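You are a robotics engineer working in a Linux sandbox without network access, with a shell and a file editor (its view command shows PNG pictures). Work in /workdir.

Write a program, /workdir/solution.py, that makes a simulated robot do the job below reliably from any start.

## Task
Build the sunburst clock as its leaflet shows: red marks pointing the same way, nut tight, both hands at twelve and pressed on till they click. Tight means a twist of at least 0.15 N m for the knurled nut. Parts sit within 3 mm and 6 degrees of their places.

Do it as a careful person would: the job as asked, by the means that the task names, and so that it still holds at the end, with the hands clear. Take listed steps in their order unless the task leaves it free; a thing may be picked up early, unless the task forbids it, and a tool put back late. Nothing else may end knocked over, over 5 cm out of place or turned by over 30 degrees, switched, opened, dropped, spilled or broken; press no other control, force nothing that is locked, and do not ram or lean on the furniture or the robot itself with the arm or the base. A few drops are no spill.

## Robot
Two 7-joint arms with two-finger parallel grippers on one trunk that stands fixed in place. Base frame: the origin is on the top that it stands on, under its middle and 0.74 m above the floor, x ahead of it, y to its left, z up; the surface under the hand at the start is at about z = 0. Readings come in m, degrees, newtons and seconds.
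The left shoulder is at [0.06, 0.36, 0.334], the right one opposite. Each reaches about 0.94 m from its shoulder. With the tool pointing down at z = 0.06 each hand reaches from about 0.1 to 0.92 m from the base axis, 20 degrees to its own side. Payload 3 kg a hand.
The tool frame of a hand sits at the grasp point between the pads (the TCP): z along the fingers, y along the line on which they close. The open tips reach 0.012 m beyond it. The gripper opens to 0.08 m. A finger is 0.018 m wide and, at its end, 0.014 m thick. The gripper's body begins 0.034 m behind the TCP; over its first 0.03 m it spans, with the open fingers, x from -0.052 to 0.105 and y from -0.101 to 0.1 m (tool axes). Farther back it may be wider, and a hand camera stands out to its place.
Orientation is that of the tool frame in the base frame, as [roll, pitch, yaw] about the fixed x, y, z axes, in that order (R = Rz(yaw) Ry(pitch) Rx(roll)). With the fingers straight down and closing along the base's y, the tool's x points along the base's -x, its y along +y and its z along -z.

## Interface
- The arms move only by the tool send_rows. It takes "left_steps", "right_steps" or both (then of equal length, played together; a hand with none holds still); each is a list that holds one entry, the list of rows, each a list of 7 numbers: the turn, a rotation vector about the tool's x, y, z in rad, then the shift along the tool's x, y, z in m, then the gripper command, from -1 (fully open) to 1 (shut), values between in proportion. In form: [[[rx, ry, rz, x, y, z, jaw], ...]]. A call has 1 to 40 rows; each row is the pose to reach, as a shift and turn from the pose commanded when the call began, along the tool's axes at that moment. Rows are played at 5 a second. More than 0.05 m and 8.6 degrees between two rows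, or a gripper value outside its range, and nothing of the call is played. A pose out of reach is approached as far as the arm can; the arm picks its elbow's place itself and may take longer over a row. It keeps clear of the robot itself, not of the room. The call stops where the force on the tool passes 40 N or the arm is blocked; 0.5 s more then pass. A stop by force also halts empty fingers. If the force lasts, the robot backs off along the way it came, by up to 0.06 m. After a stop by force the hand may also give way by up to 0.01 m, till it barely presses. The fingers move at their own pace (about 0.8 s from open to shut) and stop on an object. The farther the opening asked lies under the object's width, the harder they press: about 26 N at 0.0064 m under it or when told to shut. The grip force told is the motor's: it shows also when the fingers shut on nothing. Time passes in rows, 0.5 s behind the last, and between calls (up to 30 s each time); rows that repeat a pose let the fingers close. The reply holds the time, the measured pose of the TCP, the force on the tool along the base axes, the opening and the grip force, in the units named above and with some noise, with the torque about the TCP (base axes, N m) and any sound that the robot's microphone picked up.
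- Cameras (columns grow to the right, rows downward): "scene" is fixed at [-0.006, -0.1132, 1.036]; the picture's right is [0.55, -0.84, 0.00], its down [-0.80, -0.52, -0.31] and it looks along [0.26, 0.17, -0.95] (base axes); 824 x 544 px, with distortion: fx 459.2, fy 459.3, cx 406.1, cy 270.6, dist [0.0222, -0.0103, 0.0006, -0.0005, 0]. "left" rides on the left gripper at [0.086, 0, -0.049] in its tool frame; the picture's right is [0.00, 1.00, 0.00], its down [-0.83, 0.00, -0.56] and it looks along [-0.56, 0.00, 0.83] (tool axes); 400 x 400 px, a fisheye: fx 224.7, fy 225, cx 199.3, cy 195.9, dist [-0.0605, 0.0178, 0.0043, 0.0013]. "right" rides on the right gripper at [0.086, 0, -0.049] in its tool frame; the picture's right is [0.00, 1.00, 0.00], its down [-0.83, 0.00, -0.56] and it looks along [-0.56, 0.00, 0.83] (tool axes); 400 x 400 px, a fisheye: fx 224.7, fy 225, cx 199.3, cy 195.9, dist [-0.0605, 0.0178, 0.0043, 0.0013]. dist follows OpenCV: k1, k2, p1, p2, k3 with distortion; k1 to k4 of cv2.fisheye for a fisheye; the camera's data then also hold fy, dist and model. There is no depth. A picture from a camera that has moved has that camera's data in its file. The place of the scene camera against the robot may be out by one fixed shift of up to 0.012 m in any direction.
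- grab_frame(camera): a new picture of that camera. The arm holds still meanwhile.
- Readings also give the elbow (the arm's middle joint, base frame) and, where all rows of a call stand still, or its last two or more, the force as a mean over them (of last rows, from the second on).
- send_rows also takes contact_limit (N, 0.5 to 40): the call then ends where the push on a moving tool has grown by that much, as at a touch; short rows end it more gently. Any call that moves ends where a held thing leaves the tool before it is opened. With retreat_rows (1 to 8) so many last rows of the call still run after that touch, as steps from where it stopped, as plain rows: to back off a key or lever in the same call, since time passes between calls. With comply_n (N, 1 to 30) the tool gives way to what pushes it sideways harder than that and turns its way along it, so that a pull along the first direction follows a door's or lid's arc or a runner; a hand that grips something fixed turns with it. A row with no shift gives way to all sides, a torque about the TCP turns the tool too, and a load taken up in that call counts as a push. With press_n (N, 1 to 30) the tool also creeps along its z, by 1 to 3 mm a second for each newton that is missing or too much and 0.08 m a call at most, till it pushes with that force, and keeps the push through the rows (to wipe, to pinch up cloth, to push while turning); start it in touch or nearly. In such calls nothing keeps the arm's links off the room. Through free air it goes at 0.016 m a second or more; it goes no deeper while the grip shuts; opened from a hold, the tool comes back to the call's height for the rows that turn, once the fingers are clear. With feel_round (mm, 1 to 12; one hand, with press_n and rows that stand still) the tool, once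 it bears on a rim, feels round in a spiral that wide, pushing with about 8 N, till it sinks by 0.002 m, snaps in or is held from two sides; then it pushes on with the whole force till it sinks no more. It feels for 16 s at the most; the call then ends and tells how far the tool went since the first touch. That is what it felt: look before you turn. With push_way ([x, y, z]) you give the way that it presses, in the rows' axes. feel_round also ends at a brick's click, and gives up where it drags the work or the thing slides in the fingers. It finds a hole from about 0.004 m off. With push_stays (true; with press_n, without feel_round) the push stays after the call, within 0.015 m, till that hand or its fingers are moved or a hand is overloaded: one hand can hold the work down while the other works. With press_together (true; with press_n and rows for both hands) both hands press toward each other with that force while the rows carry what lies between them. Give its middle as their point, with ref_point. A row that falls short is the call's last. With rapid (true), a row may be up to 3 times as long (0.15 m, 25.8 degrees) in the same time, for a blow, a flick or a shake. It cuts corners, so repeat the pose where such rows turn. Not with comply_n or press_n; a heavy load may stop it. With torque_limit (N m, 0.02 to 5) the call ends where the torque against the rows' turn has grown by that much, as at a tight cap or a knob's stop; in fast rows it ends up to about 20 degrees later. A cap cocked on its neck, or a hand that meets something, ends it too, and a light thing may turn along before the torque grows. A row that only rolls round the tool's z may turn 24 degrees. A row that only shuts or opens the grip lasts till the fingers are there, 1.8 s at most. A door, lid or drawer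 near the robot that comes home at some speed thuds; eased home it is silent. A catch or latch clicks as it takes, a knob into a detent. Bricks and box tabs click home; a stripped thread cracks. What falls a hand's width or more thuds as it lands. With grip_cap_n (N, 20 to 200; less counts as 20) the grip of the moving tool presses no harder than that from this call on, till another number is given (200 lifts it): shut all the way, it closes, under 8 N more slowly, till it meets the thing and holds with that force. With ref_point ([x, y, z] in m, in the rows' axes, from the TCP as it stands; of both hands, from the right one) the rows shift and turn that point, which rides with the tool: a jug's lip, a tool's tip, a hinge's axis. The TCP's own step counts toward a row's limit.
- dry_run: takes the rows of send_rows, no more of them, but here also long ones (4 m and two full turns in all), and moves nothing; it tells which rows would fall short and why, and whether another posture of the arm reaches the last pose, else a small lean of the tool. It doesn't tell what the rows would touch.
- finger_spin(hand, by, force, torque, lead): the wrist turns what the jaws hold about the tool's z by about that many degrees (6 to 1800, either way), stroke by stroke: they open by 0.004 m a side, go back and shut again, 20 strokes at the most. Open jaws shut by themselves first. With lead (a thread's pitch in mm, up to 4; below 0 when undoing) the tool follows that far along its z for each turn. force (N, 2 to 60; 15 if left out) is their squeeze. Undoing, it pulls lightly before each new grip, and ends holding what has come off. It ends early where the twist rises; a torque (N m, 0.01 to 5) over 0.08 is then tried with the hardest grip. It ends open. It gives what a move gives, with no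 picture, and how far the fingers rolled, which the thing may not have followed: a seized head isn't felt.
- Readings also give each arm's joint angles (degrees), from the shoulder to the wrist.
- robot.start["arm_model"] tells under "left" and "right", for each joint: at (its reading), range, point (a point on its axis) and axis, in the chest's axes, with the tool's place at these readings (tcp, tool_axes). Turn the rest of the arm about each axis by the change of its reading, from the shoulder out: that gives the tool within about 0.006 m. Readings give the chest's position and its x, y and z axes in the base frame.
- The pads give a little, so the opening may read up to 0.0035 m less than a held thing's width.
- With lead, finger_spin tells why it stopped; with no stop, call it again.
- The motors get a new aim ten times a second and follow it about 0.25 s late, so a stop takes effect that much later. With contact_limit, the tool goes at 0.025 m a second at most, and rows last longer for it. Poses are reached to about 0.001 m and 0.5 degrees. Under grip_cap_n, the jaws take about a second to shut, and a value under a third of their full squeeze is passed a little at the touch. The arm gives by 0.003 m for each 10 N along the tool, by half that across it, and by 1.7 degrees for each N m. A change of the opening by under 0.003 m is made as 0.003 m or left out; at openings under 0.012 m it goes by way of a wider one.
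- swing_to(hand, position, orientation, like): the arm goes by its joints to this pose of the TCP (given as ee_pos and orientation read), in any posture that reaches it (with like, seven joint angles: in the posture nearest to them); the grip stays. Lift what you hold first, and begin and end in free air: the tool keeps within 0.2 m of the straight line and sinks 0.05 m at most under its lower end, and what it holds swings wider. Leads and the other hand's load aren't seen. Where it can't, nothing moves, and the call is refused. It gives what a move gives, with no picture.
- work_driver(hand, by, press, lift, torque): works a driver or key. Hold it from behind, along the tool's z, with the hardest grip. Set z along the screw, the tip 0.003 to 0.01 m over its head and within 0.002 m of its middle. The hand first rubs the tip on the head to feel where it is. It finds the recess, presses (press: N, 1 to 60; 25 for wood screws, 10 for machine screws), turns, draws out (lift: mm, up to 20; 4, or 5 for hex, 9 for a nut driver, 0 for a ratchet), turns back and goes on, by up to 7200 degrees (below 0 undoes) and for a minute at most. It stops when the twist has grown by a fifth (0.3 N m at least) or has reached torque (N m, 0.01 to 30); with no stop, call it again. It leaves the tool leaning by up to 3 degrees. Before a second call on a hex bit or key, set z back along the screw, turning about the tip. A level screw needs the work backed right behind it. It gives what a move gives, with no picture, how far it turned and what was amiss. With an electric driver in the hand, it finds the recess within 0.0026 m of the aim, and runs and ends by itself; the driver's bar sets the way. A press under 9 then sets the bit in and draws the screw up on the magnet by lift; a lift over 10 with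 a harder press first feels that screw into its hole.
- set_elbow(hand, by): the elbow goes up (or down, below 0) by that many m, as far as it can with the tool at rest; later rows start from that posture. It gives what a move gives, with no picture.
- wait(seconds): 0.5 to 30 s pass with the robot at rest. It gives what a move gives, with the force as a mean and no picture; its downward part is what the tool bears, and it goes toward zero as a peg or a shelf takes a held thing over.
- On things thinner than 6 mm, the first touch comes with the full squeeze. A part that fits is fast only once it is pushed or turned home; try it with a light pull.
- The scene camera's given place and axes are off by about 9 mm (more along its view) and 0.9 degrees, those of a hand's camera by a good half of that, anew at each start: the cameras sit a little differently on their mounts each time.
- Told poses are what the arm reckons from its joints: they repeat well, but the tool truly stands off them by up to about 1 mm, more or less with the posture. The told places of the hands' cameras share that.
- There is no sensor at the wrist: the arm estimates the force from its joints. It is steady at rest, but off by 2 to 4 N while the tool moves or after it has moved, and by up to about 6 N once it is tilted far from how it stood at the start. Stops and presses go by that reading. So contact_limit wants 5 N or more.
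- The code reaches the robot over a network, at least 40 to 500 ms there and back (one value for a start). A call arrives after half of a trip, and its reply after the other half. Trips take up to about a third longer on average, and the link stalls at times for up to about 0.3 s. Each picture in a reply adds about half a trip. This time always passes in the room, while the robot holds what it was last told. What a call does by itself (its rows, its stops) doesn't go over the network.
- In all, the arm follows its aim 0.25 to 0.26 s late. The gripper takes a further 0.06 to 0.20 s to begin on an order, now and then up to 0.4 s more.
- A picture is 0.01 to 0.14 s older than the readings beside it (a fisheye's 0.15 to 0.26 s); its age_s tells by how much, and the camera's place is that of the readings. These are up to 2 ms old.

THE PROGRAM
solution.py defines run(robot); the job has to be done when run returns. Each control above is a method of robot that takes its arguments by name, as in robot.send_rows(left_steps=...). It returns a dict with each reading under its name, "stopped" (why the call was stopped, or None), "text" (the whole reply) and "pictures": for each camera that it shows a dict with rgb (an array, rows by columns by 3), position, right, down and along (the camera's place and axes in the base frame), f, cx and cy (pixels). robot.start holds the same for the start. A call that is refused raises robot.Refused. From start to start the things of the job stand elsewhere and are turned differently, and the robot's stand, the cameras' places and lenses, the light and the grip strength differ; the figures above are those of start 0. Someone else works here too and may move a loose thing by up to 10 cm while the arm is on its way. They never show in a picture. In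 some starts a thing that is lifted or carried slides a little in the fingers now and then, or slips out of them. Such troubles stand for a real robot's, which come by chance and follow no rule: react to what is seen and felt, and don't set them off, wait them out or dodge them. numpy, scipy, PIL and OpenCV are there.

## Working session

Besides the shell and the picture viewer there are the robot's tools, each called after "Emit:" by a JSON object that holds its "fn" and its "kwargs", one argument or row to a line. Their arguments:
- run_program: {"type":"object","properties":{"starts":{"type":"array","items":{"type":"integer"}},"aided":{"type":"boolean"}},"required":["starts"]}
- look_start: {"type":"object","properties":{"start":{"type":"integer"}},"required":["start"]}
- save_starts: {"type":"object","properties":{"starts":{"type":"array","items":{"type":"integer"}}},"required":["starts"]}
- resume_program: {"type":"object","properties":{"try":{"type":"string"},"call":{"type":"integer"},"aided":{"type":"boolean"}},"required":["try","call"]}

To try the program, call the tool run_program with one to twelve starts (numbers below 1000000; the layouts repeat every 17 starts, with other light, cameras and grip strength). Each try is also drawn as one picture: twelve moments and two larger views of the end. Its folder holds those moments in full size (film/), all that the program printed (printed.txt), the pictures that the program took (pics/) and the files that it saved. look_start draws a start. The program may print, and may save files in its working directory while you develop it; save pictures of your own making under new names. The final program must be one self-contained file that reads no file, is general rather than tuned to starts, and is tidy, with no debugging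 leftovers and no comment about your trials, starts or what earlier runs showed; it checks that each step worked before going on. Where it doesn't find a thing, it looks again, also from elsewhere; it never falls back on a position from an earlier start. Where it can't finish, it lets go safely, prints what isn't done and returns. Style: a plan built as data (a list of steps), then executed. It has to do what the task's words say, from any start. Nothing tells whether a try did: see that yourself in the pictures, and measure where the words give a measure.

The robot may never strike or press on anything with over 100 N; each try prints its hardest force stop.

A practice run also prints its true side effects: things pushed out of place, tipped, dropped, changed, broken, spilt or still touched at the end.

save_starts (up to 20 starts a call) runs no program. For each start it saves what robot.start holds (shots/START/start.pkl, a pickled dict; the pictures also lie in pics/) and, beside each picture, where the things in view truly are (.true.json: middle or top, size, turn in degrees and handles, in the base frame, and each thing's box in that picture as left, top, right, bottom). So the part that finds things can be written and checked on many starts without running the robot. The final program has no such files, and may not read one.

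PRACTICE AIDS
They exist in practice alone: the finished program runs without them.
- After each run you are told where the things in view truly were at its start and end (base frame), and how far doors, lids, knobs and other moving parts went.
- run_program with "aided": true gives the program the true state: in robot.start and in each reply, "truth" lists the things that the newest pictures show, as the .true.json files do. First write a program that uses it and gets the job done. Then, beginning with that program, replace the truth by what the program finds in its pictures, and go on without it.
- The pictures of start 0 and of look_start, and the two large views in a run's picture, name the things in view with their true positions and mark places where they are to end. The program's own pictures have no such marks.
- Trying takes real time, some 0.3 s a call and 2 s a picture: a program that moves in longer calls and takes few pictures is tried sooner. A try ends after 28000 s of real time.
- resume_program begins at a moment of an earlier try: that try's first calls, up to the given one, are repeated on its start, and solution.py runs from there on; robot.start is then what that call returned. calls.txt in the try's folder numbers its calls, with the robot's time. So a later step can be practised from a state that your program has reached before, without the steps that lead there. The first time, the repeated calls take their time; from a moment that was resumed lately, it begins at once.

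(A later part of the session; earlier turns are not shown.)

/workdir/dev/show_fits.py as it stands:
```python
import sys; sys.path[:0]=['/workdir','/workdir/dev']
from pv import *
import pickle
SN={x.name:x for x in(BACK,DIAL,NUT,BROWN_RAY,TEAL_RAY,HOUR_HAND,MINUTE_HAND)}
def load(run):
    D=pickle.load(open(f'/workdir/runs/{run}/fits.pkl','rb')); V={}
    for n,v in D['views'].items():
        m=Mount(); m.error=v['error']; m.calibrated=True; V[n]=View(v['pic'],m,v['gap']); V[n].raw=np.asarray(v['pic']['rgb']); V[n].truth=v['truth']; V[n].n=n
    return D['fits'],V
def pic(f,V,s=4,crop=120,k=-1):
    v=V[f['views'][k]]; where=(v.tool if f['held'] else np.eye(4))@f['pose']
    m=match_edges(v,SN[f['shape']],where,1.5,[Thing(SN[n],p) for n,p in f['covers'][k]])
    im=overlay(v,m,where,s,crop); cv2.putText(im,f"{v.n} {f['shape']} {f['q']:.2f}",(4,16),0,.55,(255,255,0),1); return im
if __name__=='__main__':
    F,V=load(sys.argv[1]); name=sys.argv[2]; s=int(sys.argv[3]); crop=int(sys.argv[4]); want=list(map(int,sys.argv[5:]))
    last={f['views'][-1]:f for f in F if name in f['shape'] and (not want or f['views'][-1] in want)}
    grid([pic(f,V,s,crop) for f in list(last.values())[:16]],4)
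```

```bash
cd /workdir; cat runs/014_start8/log.txt | cut -c1-170 | head -120
```

```text
== 8 nut on its thread call 0 t=0 real=0
choice ('left', np.float64(2.6), 0, 150, array([ 57.,  27.,  18., 126., -17.,  29.,  58.]), np.float64(-50.0))
   fit#8 recognise nut q=1.00 n=37 d=[ 0.53 -0.09 -0.17 -0.   -0.   -0.  ] at=[ 188.77 -175.17   -0.17]
   fit#8 recognise nut q=1.00 n=37 d=[ 0.51 -0.09 -0.16 -0.   -0.   -0.  ] at=[ 188.75 -175.17   -0.16]
 #9 pick l {'contact_limit': 8.0} z=29.9 F=[2.1, 0.0, 0.4] T=0.06 gap=0.0367 
   fit#11 pick nut q=1.00 n=37 d=[ 0.    0.06  0.58 -0.05 -0.1   0.  ] at=[ 188.77 -175.12    0.41]
 #12 feel_height l {'contact_limit': 6.0} z=12.6 F=[1.1, 0.9, 1.3] T=0.1 gap=0.0367 ['stopped in row 10 (left hand): the force on the tool changed by as much as was asked
 #13 feel_height l {'press_n': 4} z=12.6 F=[0.9, 1.4, 3.6] T=0.12 gap=0.0367 
   fit#11 pick nut q=0.93 n=74 d=[ 0.02 -0.08  0.   -0.   -0.    0.  ] at=[ 188.79 -175.2     0.14]
 #15 pick l {'contact_limit': 7.0} z=12.6 F=[1.4, 0.7, 0.8] T=0.1 gap=0.0367 
 #16 pick l {'contact_limit': 7.0} z=14.9 F=[1.4, 0.5, 0.5] T=-0.04 gap=0.0367 
 #17 pick l {'contact_limit': 7.0} z=13.6 F=[-0.4, 0.5, 1.0] T=0.1 gap=0.0367 
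   fit#20 pick nut q=0.75 n=32 d=[ 0.48 -0.27  0.   -0.1  -0.12 -0.  ] at=[ 189.27 -175.47    0.14]
   fit#24 see_held nut q=0.94 n=32 d=[ 0.39 -0.16  0.01 -0.28 -0.47 -0.  ] at=[-0.81 -0.14 13.29]
   fit#24 see_back clock back q=0.91 n=254 d=[-0.41 -1.11 -0.28 -0.11 -0.07 -0.16] at=[347.79   7.53   0.33]
 #25 lower l {'contact_limit': 8.0} z=74.1 F=[0.7, -0.8, 0.9] T=0.05 gap=0.0241 
   fit#27 see_held nut q=0.94 n=32 d=[-0.14 -0.    0.01 -0.23 -0.32 -0.  ] at=[-0.69 -0.22 13.29]
   fit#27 see_back clock back q=0.87 n=235 d=[-0.28 -0.05  0.02  0.03 -0.04  0.04] at=[347.52   7.49   0.35]
 #29 lower l {'contact_limit': 6.0} z=53.0 F=[1.0, -1.2, 1.5] T=0.01 gap=0.0241 ['stopped in row 23 (left hand): the force on the tool changed by as much as was asked; th
   offset [ 0.09  0.13  2.7   0.08 -0.12  0.07]
 #30 lower l {'press_n': 8} z=50.0 F=[1.0, 1.5, 6.5] T=0.13 gap=0.0241 
   offset [ 0.28 -0.09 -0.3  -0.01 -0.07 -0.02]
   offset [ 0.28 -0.09 -0.3  -0.01 -0.07 -0.02]
   fit#35 see_back clock back q=0.88 n=253 d=[-1.14  1.01 -0.08  0.    0.02 -0.06] at=[346.39   8.51   0.27]
   fit#35 check_placed nut q=0.81 n=37 d=[ 1.01 -0.7  -0.56 -0.23 -0.64 -0.01] at=[347.38   7.84  36.  ]
== 9 nut tight call 35 t=415.2 real=66
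   fit#39 see_back clock back q=0.88 n=283 d=[ 0.1  -0.02  0.04 -0.02 -0.02  0.03] at=[346.49   8.49   0.31]
 #40 stand_over_nut l {'contact_limit': 8.0} z=59.8 F=[1.3, 0.5, 0.3] T=0.09 gap=0.0371 
 #41 stand_over_nut l {'contact_limit': 7.0} z=44.5 F=[0.4, -0.2, 0.6] T=0.08 gap=0.0371 
 #43 tighten l {'press_n': 16.0, 'torque_limit': 0.22} z=43.7 F=[-1.6, 4.5, 17.5] T=0.08 gap=0.0248 
 #48 tighten l {'press_n': 16.0, 'torque_limit': 0.22} z=43.9 F=[-1.0, 2.9, 17.7] T=0.0 gap=0.0245 
 #53 tighten l {'press_n': 16.0, 'torque_limit': 0.22} z=43.7 F=[-3.7, 3.7, 13.6] T=0.02 gap=0.0245 
   fit#59 see_back clock back q=0.89 n=160 d=[-0.01 -0.01  0.25 -0.03 -0.09  0.07] at=[346.48   8.48   0.55]
   fit#59 nut_height nut q=0.16 n=37 d=[ 0.01  0.05  0.36 -0.    0.   -0.  ] at=[346.42   8.59  30.91]
   fit#59 nut_height nut q=0.92 n=37 d=[-0.1  -0.12  2.4  -0.   -0.02  0.  ] at=[346.3    8.43  35.95]
   fit#59 nut_height nut q=0.92 n=37 d=[-0.11 -0.14 -0.55 -0.   -0.02 -0.  ] at=[346.29   8.41  36.  ]
   nut height 6.4 [(-91.0, 0.0), (-15.0, 0.035)]
 #62 tighten l {'press_n': 16.0, 'torque_limit': 0.22} z=42.4 F=[-1.2, 5.3, 15.0] T=0.02 gap=0.0241 
 #67 tighten l {'press_n': 16.0, 'torque_limit': 0.22} z=43.8 F=[-4.5, 1.4, 13.5] T=0.0 gap=0.0241 
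 #72 tighten l {'press_n': 16.0, 'torque_limit': 0.22} z=43.1 F=[-1.2, 3.1, 16.1] T=0.04 gap=0.0241 
   fit#77 see_back clock back q=0.88 n=156 d=[ 0.77 -0.06  0.15  0.03 -0.02 -0.08] at=[347.25   8.41   0.7 ]
   fit#77 nut_height nut q=0.38 n=37 d=[ 0.07  0.11  2.43 -0.   -0.   -0.  ] at=[347.25   8.56  33.14]
   fit#77 nut_height nut q=0.89 n=37 d=[-0.02 -0.05  0.57 -0.   -0.01 -0.  ] at=[347.15   8.41  34.27]
   fit#77 nut_height nut q=0.89 n=37 d=[-0.05 -0.06 -2.38 -0.   -0.01 -0.  ] at=[347.12   8.39  34.32]
   nut height 4.57 [(-91.0, 0.0), (175.0, 0.033)]
 #80 tighten l {'press_n': 16.0, 'torque_limit': 0.22} z=44.2 F=[-1.3, 3.7, 15.9] T=0.03 gap=0.0241 
 #85 tighten l {'press_n': 16.0, 'torque_limit': 0.22} z=44.2 F=[-1.8, 4.0, 15.6] T=0.04 gap=0.0241 
 #90 tighten l {'press_n': 16.0, 'torque_limit': 0.22} z=44.1 F=[-1.5, 3.8, 17.1] T=0.02 gap=0.0241 
   fit#95 see_back clock back q=0.90 n=162 d=[-0.07 -0.16 -0.11 -0.01  0.01 -0.07] at=[347.18   8.25   0.59]
   fit#95 nut_height nut q=0.89 n=37 d=[-0.   -0.15  1.57  0.   -0.   -0.  ] at=[347.1    8.15  32.16]
   fit#95 nut_height nut q=0.89 n=37 d=[-0.03 -0.15 -1.4   0.   -0.    0.  ] at=[347.07   8.15  32.19]
   fit#95 nut_height nut q=0.16 n=37 d=[-0.06 -0.08  0.22  0.   -0.   -0.  ] at=[347.03   8.23  36.82]
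   nut height 2.57 [(-91.0, 0.0), (-5.0, 0.031)]
 #98 tighten l {'press_n': 16.0, 'torque_limit': 0.22} z=44.8 F=[1.5, 3.4, 13.1] T=0.04 gap=0.0238 
 #104 tighten l {'press_n': 16.0, 'torque_limit': 0.22} z=44.3 F=[1.9, 1.3, 14.7] T=-0.05 gap=0.0238 
 #109 tighten l {'press_n': 16.0, 'torque_limit': 0.22} z=44.0 F=[-5.0, 4.2, 16.9] T=0.07 gap=0.0238 
   fit#115 see_back clock back q=0.89 n=158 d=[ 0.53  0.44  0.15 -0.05  0.03 -0.08] at=[347.71   8.68   0.74]
   fit#115 nut_height nut q=0.89 n=37 d=[-0.03 -0.13 -0.19  0.01  0.    0.  ] at=[347.62   8.62  30.56]
   fit#115 nut_height nut q=0.86 n=37 d=[-0.07 -0.12 -3.15  0.01  0.    0.  ] at=[347.59   8.63  30.6 ]
   fit#115 nut_height nut q=0.16 n=37 d=[-0.02 -0.07  0.27  0.   -0.   -0.  ] at=[347.62   8.7   37.02]
   nut height 0.81 [(-91.0, 0.0), (175.0, 0.029)]
 #119 tighten l {'press_n': 16.0, 'torque_limit': 0.22} z=44.7 F=[-0.3, 1.7, 0.8] T=0.03 gap=0.0238 ['stopped in row 6 (left hand): the torque grew by the amount asked; t
   fit#124 see_back clock back q=0.88 n=162 d=[-0.13  0.67 -0.06  0.08 -0.05  1.85] at=[347.59   9.35   0.68]
   fit#124 nut_height nut q=0.84 n=37 d=[-0.01 -0.1  -0.35  0.01  0.   -0.  ] at=[347.5    9.28  30.34]
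   fit#124 nut_height nut q=0.84 n=37 d=[-0.05 -0.09 -3.31  0.01  0.    0.  ] at=[347.46   9.29  30.38]
   fit#124 nut_height nut q=0.11 n=37 d=[ 0.03  0.15 -1.58 -0.   -0.   -0.  ] at=[347.53   9.53  35.1 ]
   nut height 0.65 [(-89.0, 0.0), (128.0, 0.029)]
 #127 wring l {'press_n': 16.0} z=44.8 F=[-1.0, 3.4, 16.2] T=0.23 gap=0.0245 
 #128 wring l {'press_n': 16.0} z=44.6 F=[-1.5, 4.2, 16.3] T=0.13 gap=0.0245 
 #129 wring l {'press_n': 16.0} z=44.3 F=[-1.4, 4.2, 18.1] T=0.13 gap=0.0245 
 #130 wring l {'press_n': 16.0} z=43.8 F=[-0.6, 1.6, 17.2] T=0.08 gap=0.0245 
 #131 wring l {'press_n': 16.0} z=43.6 F=[1.4, 2.2, 17.4] T=0.06 gap=0.0241 
 #132 wring l {'press_n': 16.0} z=43.5 F=[1.3, 2.6, 14.9] T=0.2 gap=0.0241 
 #133 wring l {'press_n': 16.0} z=43.3 F=[0.8, 2.1, 14.5] T=0.16 gap=0.0241 
 #134 wring l {'press_n': 16.0} z=43.3 F=[-1.2, 1.6, 15.0] T=-0.01 gap=0.0238 
 #135 wring l {'press_n': 16.0} z=43.2 F=[-0.4, 3.0, 15.3] T=0.18 gap=0.0238 
 #136 wring l {'press_n': 16.0} z=43.1 F=[0.6, 2.1, 15.2] T=0.22 gap=0.0238 
 #137 wring l {'press_n': 16.0} z=43.1 F=[2.4, 3.0, 14.7] T=0.23 gap=0.0238 
 #138 wring l {'press_n': 16.0} z=43.1 F=[-1.1, 1.7, 16.0] T=0.16 gap=0.0238 
 #139 wring l {'press_n': 16.0} z=43.1 F=[1.0, 1.6, 14.7] T=0.26 gap=0.0238 
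 #140 wring l {'press_n': 16.0} z=43.1 F=[1.6, -1.1, 15.0] T=0.32 gap=0.0238 
 #141 wring l {'press_n': 16.0} z=43.1 F=[1.1, -1.8, 13.5] T=0.3 gap=0.0241 
 #142 wring l {'press_n': 16.0} z=43.0 F=[-0.7, 0.2, 17.7] T=0.2 gap=0.0241 
 #143 wring l {'press_n': 16.0} z=43.0 F=[-0.9, -1.3, 17.3] T=0.19 gap=0.0241 
 #144 wring l {'press_n': 16.0} z=43.0 F=[0.1, -0.7, 17.7] T=0.29 gap=0.0241 
 #145 wring l {'press_n': 16.0} z=43.0 F=[1.1, -1.5, 15.3] T=0.37 gap=0.0241 
 #146 wring l {'press_n': 16.0} z=43.0 F=[0.6, -2.0, 15.1] T=0.26 gap=0.0241 
 #147 wring l {'press_n': 16.0} z=43.0 F=[2.1, -1.1, 13.0] T=0.47 gap=0.0241 
   fit#153 see_back clock back q=0.90 n=157 d=[ 0.75 -0.21  0.12  0.01  0.04 -1.82] at=[348.34   9.15   0.81]
   fit#153 nut_height nut q=0.78 n=37 d=[ 0.01 -0.07 -0.5   0.01  0.    0.  ] at=[348.29   9.11  30.31]
   fit#153 nut_height nut q=0.81 n=37 d=[-0.04 -0.05 -3.44  0.01  0.   -0.  ] at=[348.24   9.13  30.37]
   fit#153 nut_height nut q=0.14 n=37 d=[-0.01 -0.    0.28 -0.    0.   -0.  ] at=[348.26   9.18  37.09]
   nut height 0.56 [(-91.0, 0.0), (107.0, 0.029)]
== 10 hour hand at twelve call 154 t=625.5 real=502
choice ('left', np.float64(2.5), np.float64(0.3), -15, array([ 75.,  29.,  -7., 122.,   7.,  30., 102.]), np.float64(-50.0))
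   fit#159 recognise hour hand q=1.00 n=56 d=[ 0.06 -0.01  0.33  0.01  0.02 -0.66] at=[ 278.43 -169.13    0.33]
   fit#159 recognise hour hand q=1.00 n=56 d=[ 0.05 -0.01  0.31  0.01  0.02  0.22] at=[ 278.44 -169.13    0.31]
   fit#159 recognise hour hand q=0.25 n=53 d=[ 3.03 -0.31  0.08 -0.01 -0.    1.12] at=[ 265.63 -186.44    0.08]
   fit#159 recognise minute hand q=0.31 n=70 d=[-0.1  -0.01  0.2  -0.   -0.   -2.4 ] at=[ 278.52 -169.01    0.2 ]
   fit#159 recognise minute hand q=0.37 n=70 d=[-0.14  0.02  0.16  0.   -0.01 -2.48] at=[ 278.58 -168.99    0.16]
   fit#159 recognise minute hand q=0.12 n=67 d=[-0.03  0.86 -0.03  0.   -0.01 -3.26] at=[ 261.28 -191.09   -0.03]
 #160 pick l {'contact_limit': 8.0} z=30.0 F=[1.3, 0.4, 0.9] T=0.1 gap=0.023 
   fit#162 pick hour hand q=0.96 n=56 d=[ 0.05 -0.15  0.53  0.09  0.08 -0.29] at=[ 278.28 -169.08    0.85]
 #163 feel_height l {'contact_limit': 6.0} z=12.6 F=[-0.3, 1.4, 5.5] T=0.08 gap=0.0227 
 #164 feel_height l {'press_n': 4} z=12.6 F=[-0.2, 1.0, 6.2] T=-0.01 gap=0.0227 
   fit#162 pick hour hand q=0.94 n=112 d=[-0.17  0.18  0.    0.01  0.01  0.15] at=[ 278.52 -169.06    0.29]
 #166 pick l {'contact_limit': 7.0} z=14.6 F=[0.1, -0.4, 0.4] T=0.08 gap=0.023 
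   fit#169 pick hour hand q=0.77 n=53 d=[-0.4   0.21  0.    0.1   0.05 -0.77] at=[ 278.92 -168.86    0.29]
   fit#174 see_held hour hand q=0.79 n=52 d=[-0.2   0.15  0.01  0.25  0.31 -0.12] at=[-0.76 -0.37 13.97]
   fit#174 see_back clock back q=0.83 n=272 d=[-0.02 -0.39 -0.67 -0.03  0.09 -0.12] at=[348.31   8.76   0.14]
 #175 lower l {'contact_limit': 8.0} z=74.7 F=[0.6, -1.4, 1.6] T=0.05 gap=0.0108 
   fit#177 see_held hour hand q=0.81 n=52 d=[-0.05  0.05  0.01  0.21  0.28  0.06] at=[-0.82 -0.41 13.96]
   fit#177 see_back clock back q=0.83 n=235 d=[ 0.09 -0.16  0.16  0.05  0.01  0.04] at=[348.4    8.61   0.3 ]
 #179 lower l {'contact_limit': 6.0} z=62.1 F=[2.1, -1.7, 1.1] T=0.0 gap=0.0108 ['stopped in row 14 (left hand): the force on the tool changed by as much as was asked; th
   offset [-0.46  0.44  8.52  0.06 -0.03  0.04]
 #180 lower l {'press_n': 8} z=54.9 F=[0.9, 0.1, 7.1] T=0.14 gap=0.0108 
   offset [-0.46  0.05  1.42  0.06 -0.03  0.04]
   offset [-0.46  0.05  1.42  0.06 -0.03  0.04]
 #182 press_home l {'press_n': 16} z=53.7 F=[-2.2, 2.9, 17.7] T=0.23 gap=0.0108 ['heard: snap']
   fit#187 see_back clock back q=0.81 n=245 d=[ 0.12 -0.33  0.06 -0.03  0.02 -0.03] at=[348.51   8.28   0.36]
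```

```bash
cd /workdir; cat runs/014_start8/log.txt | cut -c1-170 | tail -n +121 | grep -v recognise; python3 dev/show_fits.py 014_start8 hand 4 120
```

```text
   fit#187 check_placed hour hand q=0.73 n=56 d=[ 0.57 -0.15  1.    0.91 -0.76  0.58] at=[349.09   8.15  40.37]
== 11 minute hand at twelve call 187 t=673.4 real=575
choice ('right', np.float64(2.8), np.float64(0.0), 0, array([  3.,   2., -11., 168.,   3.,   9., -99.]), np.float64(-50.0))
 #195 pick r {'contact_limit': 8.0} z=29.6 F=[-0.4, -2.1, 1.3] T=0.32 gap=0.0234 
   fit#197 pick minute hand q=0.97 n=70 d=[-0.56 -0.1   0.14 -0.01 -0.01  0.03] at=[ 384.06 -409.88   -0.12]
 #198 feel_height r {'contact_limit': 6.0} z=12.4 F=[0.1, -1.2, 2.0] T=0.12 gap=0.0234 ['stopped in row 10 (right hand): the force on the tool changed by as much as was a
 #199 feel_height r {'press_n': 4} z=12.4 F=[0.3, -1.0, 4.1] T=0.13 gap=0.0234 
   fit#197 pick minute hand q=0.96 n=140 d=[ 0.55  0.02  0.   -0.   -0.    0.  ] at=[ 384.05 -410.43    0.18]
 #201 pick r {'contact_limit': 7.0} z=14.2 F=[-0.2, -0.5, 0.5] T=-0.01 gap=0.0234 
   fit#204 pick minute hand q=0.91 n=68 d=[-0.74 -0.42  0.   -0.02  0.01  0.04] at=[ 383.67 -409.67    0.18]
   fit#208 see_held minute hand q=0.40 n=67 d=[ 0.02 -0.04  0.    0.06  0.09  1.36] at=[-0.49  0.07 13.75]
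   fit#208 see_held minute hand q=0.36 n=66 d=[1.84 0.06 1.5  1.22 2.02 0.88] at=[ 1.33 -0.04 12.25]
 #210 set_down r {'contact_limit': 6.0} z=14.3 F=[-0.8, 0.6, 0.9] T=0.25 gap=0.0108 ['stopped in row 21 (right hand): the force on the tool changed by as much as was aske
choice ('right', np.float64(1.4), np.float64(0.0), 0, array([  5.,   2., -13., 168.,   3.,   9., -98.]), np.float64(-50.0))
choice ('right', np.float64(1.5), np.float64(0.0), 0, array([   6.,    3.,  -14.,  168.,    4.,    9., -116.]), np.float64(-50.0))
 #222 pick r {'contact_limit': 8.0} z=28.8 F=[0.3, -1.1, 3.1] T=0.19 gap=0.0238 
 #223 pick r {'contact_limit': 8.0} z=29.7 F=[0.6, -1.2, 2.0] T=0.12 gap=0.0238 
   fit#225 pick minute hand q=0.89 n=70 d=[-0.6  -0.41  0.04 -0.03 -0.04 -0.09] at=[ 383.58 -410.45    0.04]
 #226 feel_height r {'contact_limit': 6.0} z=12.3 F=[0.0, -2.1, 1.3] T=0.07 gap=0.0238 ['stopped in row 10 (right hand): the force on the tool changed by as much as was a
 #227 feel_height r {'press_n': 4} z=12.3 F=[2.0, -1.7, 3.5] T=0.1 gap=0.0238 
   fit#225 pick minute hand q=0.86 n=140 d=[ 0.3   0.1   0.   -0.01 -0.    0.05] at=[ 383.75 -410.72    0.07]
 #229 pick r {'contact_limit': 7.0} z=12.3 F=[0.1, -2.1, 1.2] T=0.2 gap=0.0238 
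 #230 pick r {'contact_limit': 7.0} z=14.0 F=[0.5, -1.5, 0.6] T=0.08 gap=0.0238 
   fit#233 pick minute hand q=0.63 n=68 d=[-0.37 -0.05  0.    0.03 -0.04  0.18] at=[ 383.61 -410.38    0.07]
   fit#237 see_held minute hand q=0.85 n=68 d=[-0.18  0.04  0.    0.07  0.25 -0.06] at=[-0.58  0.02 13.35]
   fit#237 see_back clock back q=0.73 n=297 d=[ 1.06  1.14  0.18  0.08 -0.08  0.01] at=[349.59   9.4    0.54]
 #238 lower r {'contact_limit': 8.0} z=73.9 F=[0.1, -2.5, 0.2] T=0.22 gap=0.0112 
   fit#240 see_held minute hand q=0.69 n=68 d=[-0.02 -0.    0.    0.02 -0.01  0.05] at=[-0.6   0.03 13.35]
   fit#240 see_back clock back q=0.74 n=238 d=[-0.2  -0.2   0.34 -0.08 -0.02  0.05] at=[349.39   9.2    0.89]
 #242 lower r {'contact_limit': 6.0} z=69.8 F=[-1.3, -1.8, 0.4] T=0.08 gap=0.0112 ['stopped in row 6 (right hand): the force on the tool changed by as much as was asked; 
   offset [ 0.21  0.77  7.31  0.2  -0.14 -0.03]
 #243 lower r {'press_n': 8} z=69.8 F=[-1.1, -5.0, 8.7] T=0.07 gap=0.0112 
   offset [ 0.11  0.97  7.31  0.2  -0.14 -0.03]
 #245 lower r {'press_n': 8, 'feel_round': 2.5} z=63.3 F=[-0.5, -0.6, 2.9] T=0.04 gap=0.0112 ['the right tool went since the first touch: [-0.0027, 0.0004, -0.0064]', 'st
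   offset [-2.43  1.44  1.91  0.2  -0.04 -0.03]
 #247 press_home r {'press_n': 16} z=62.1 F=[-4.0, -4.8, 17.4] T=0.14 gap=0.0112 ['heard: snap']
   fit#252 see_back clock back q=0.75 n=228 d=[-1.17  1.5  -0.28  0.08 -0.03 -0.14] at=[348.24  10.72   0.6 ]
   fit#252 check_placed minute hand q=0.67 n=70 d=[-0.81  0.09  0.21 -0.2  -0.94  0.23] at=[347.32  10.79  48.81]
== 12 hands clear call 252 t=770.2 real=700
```

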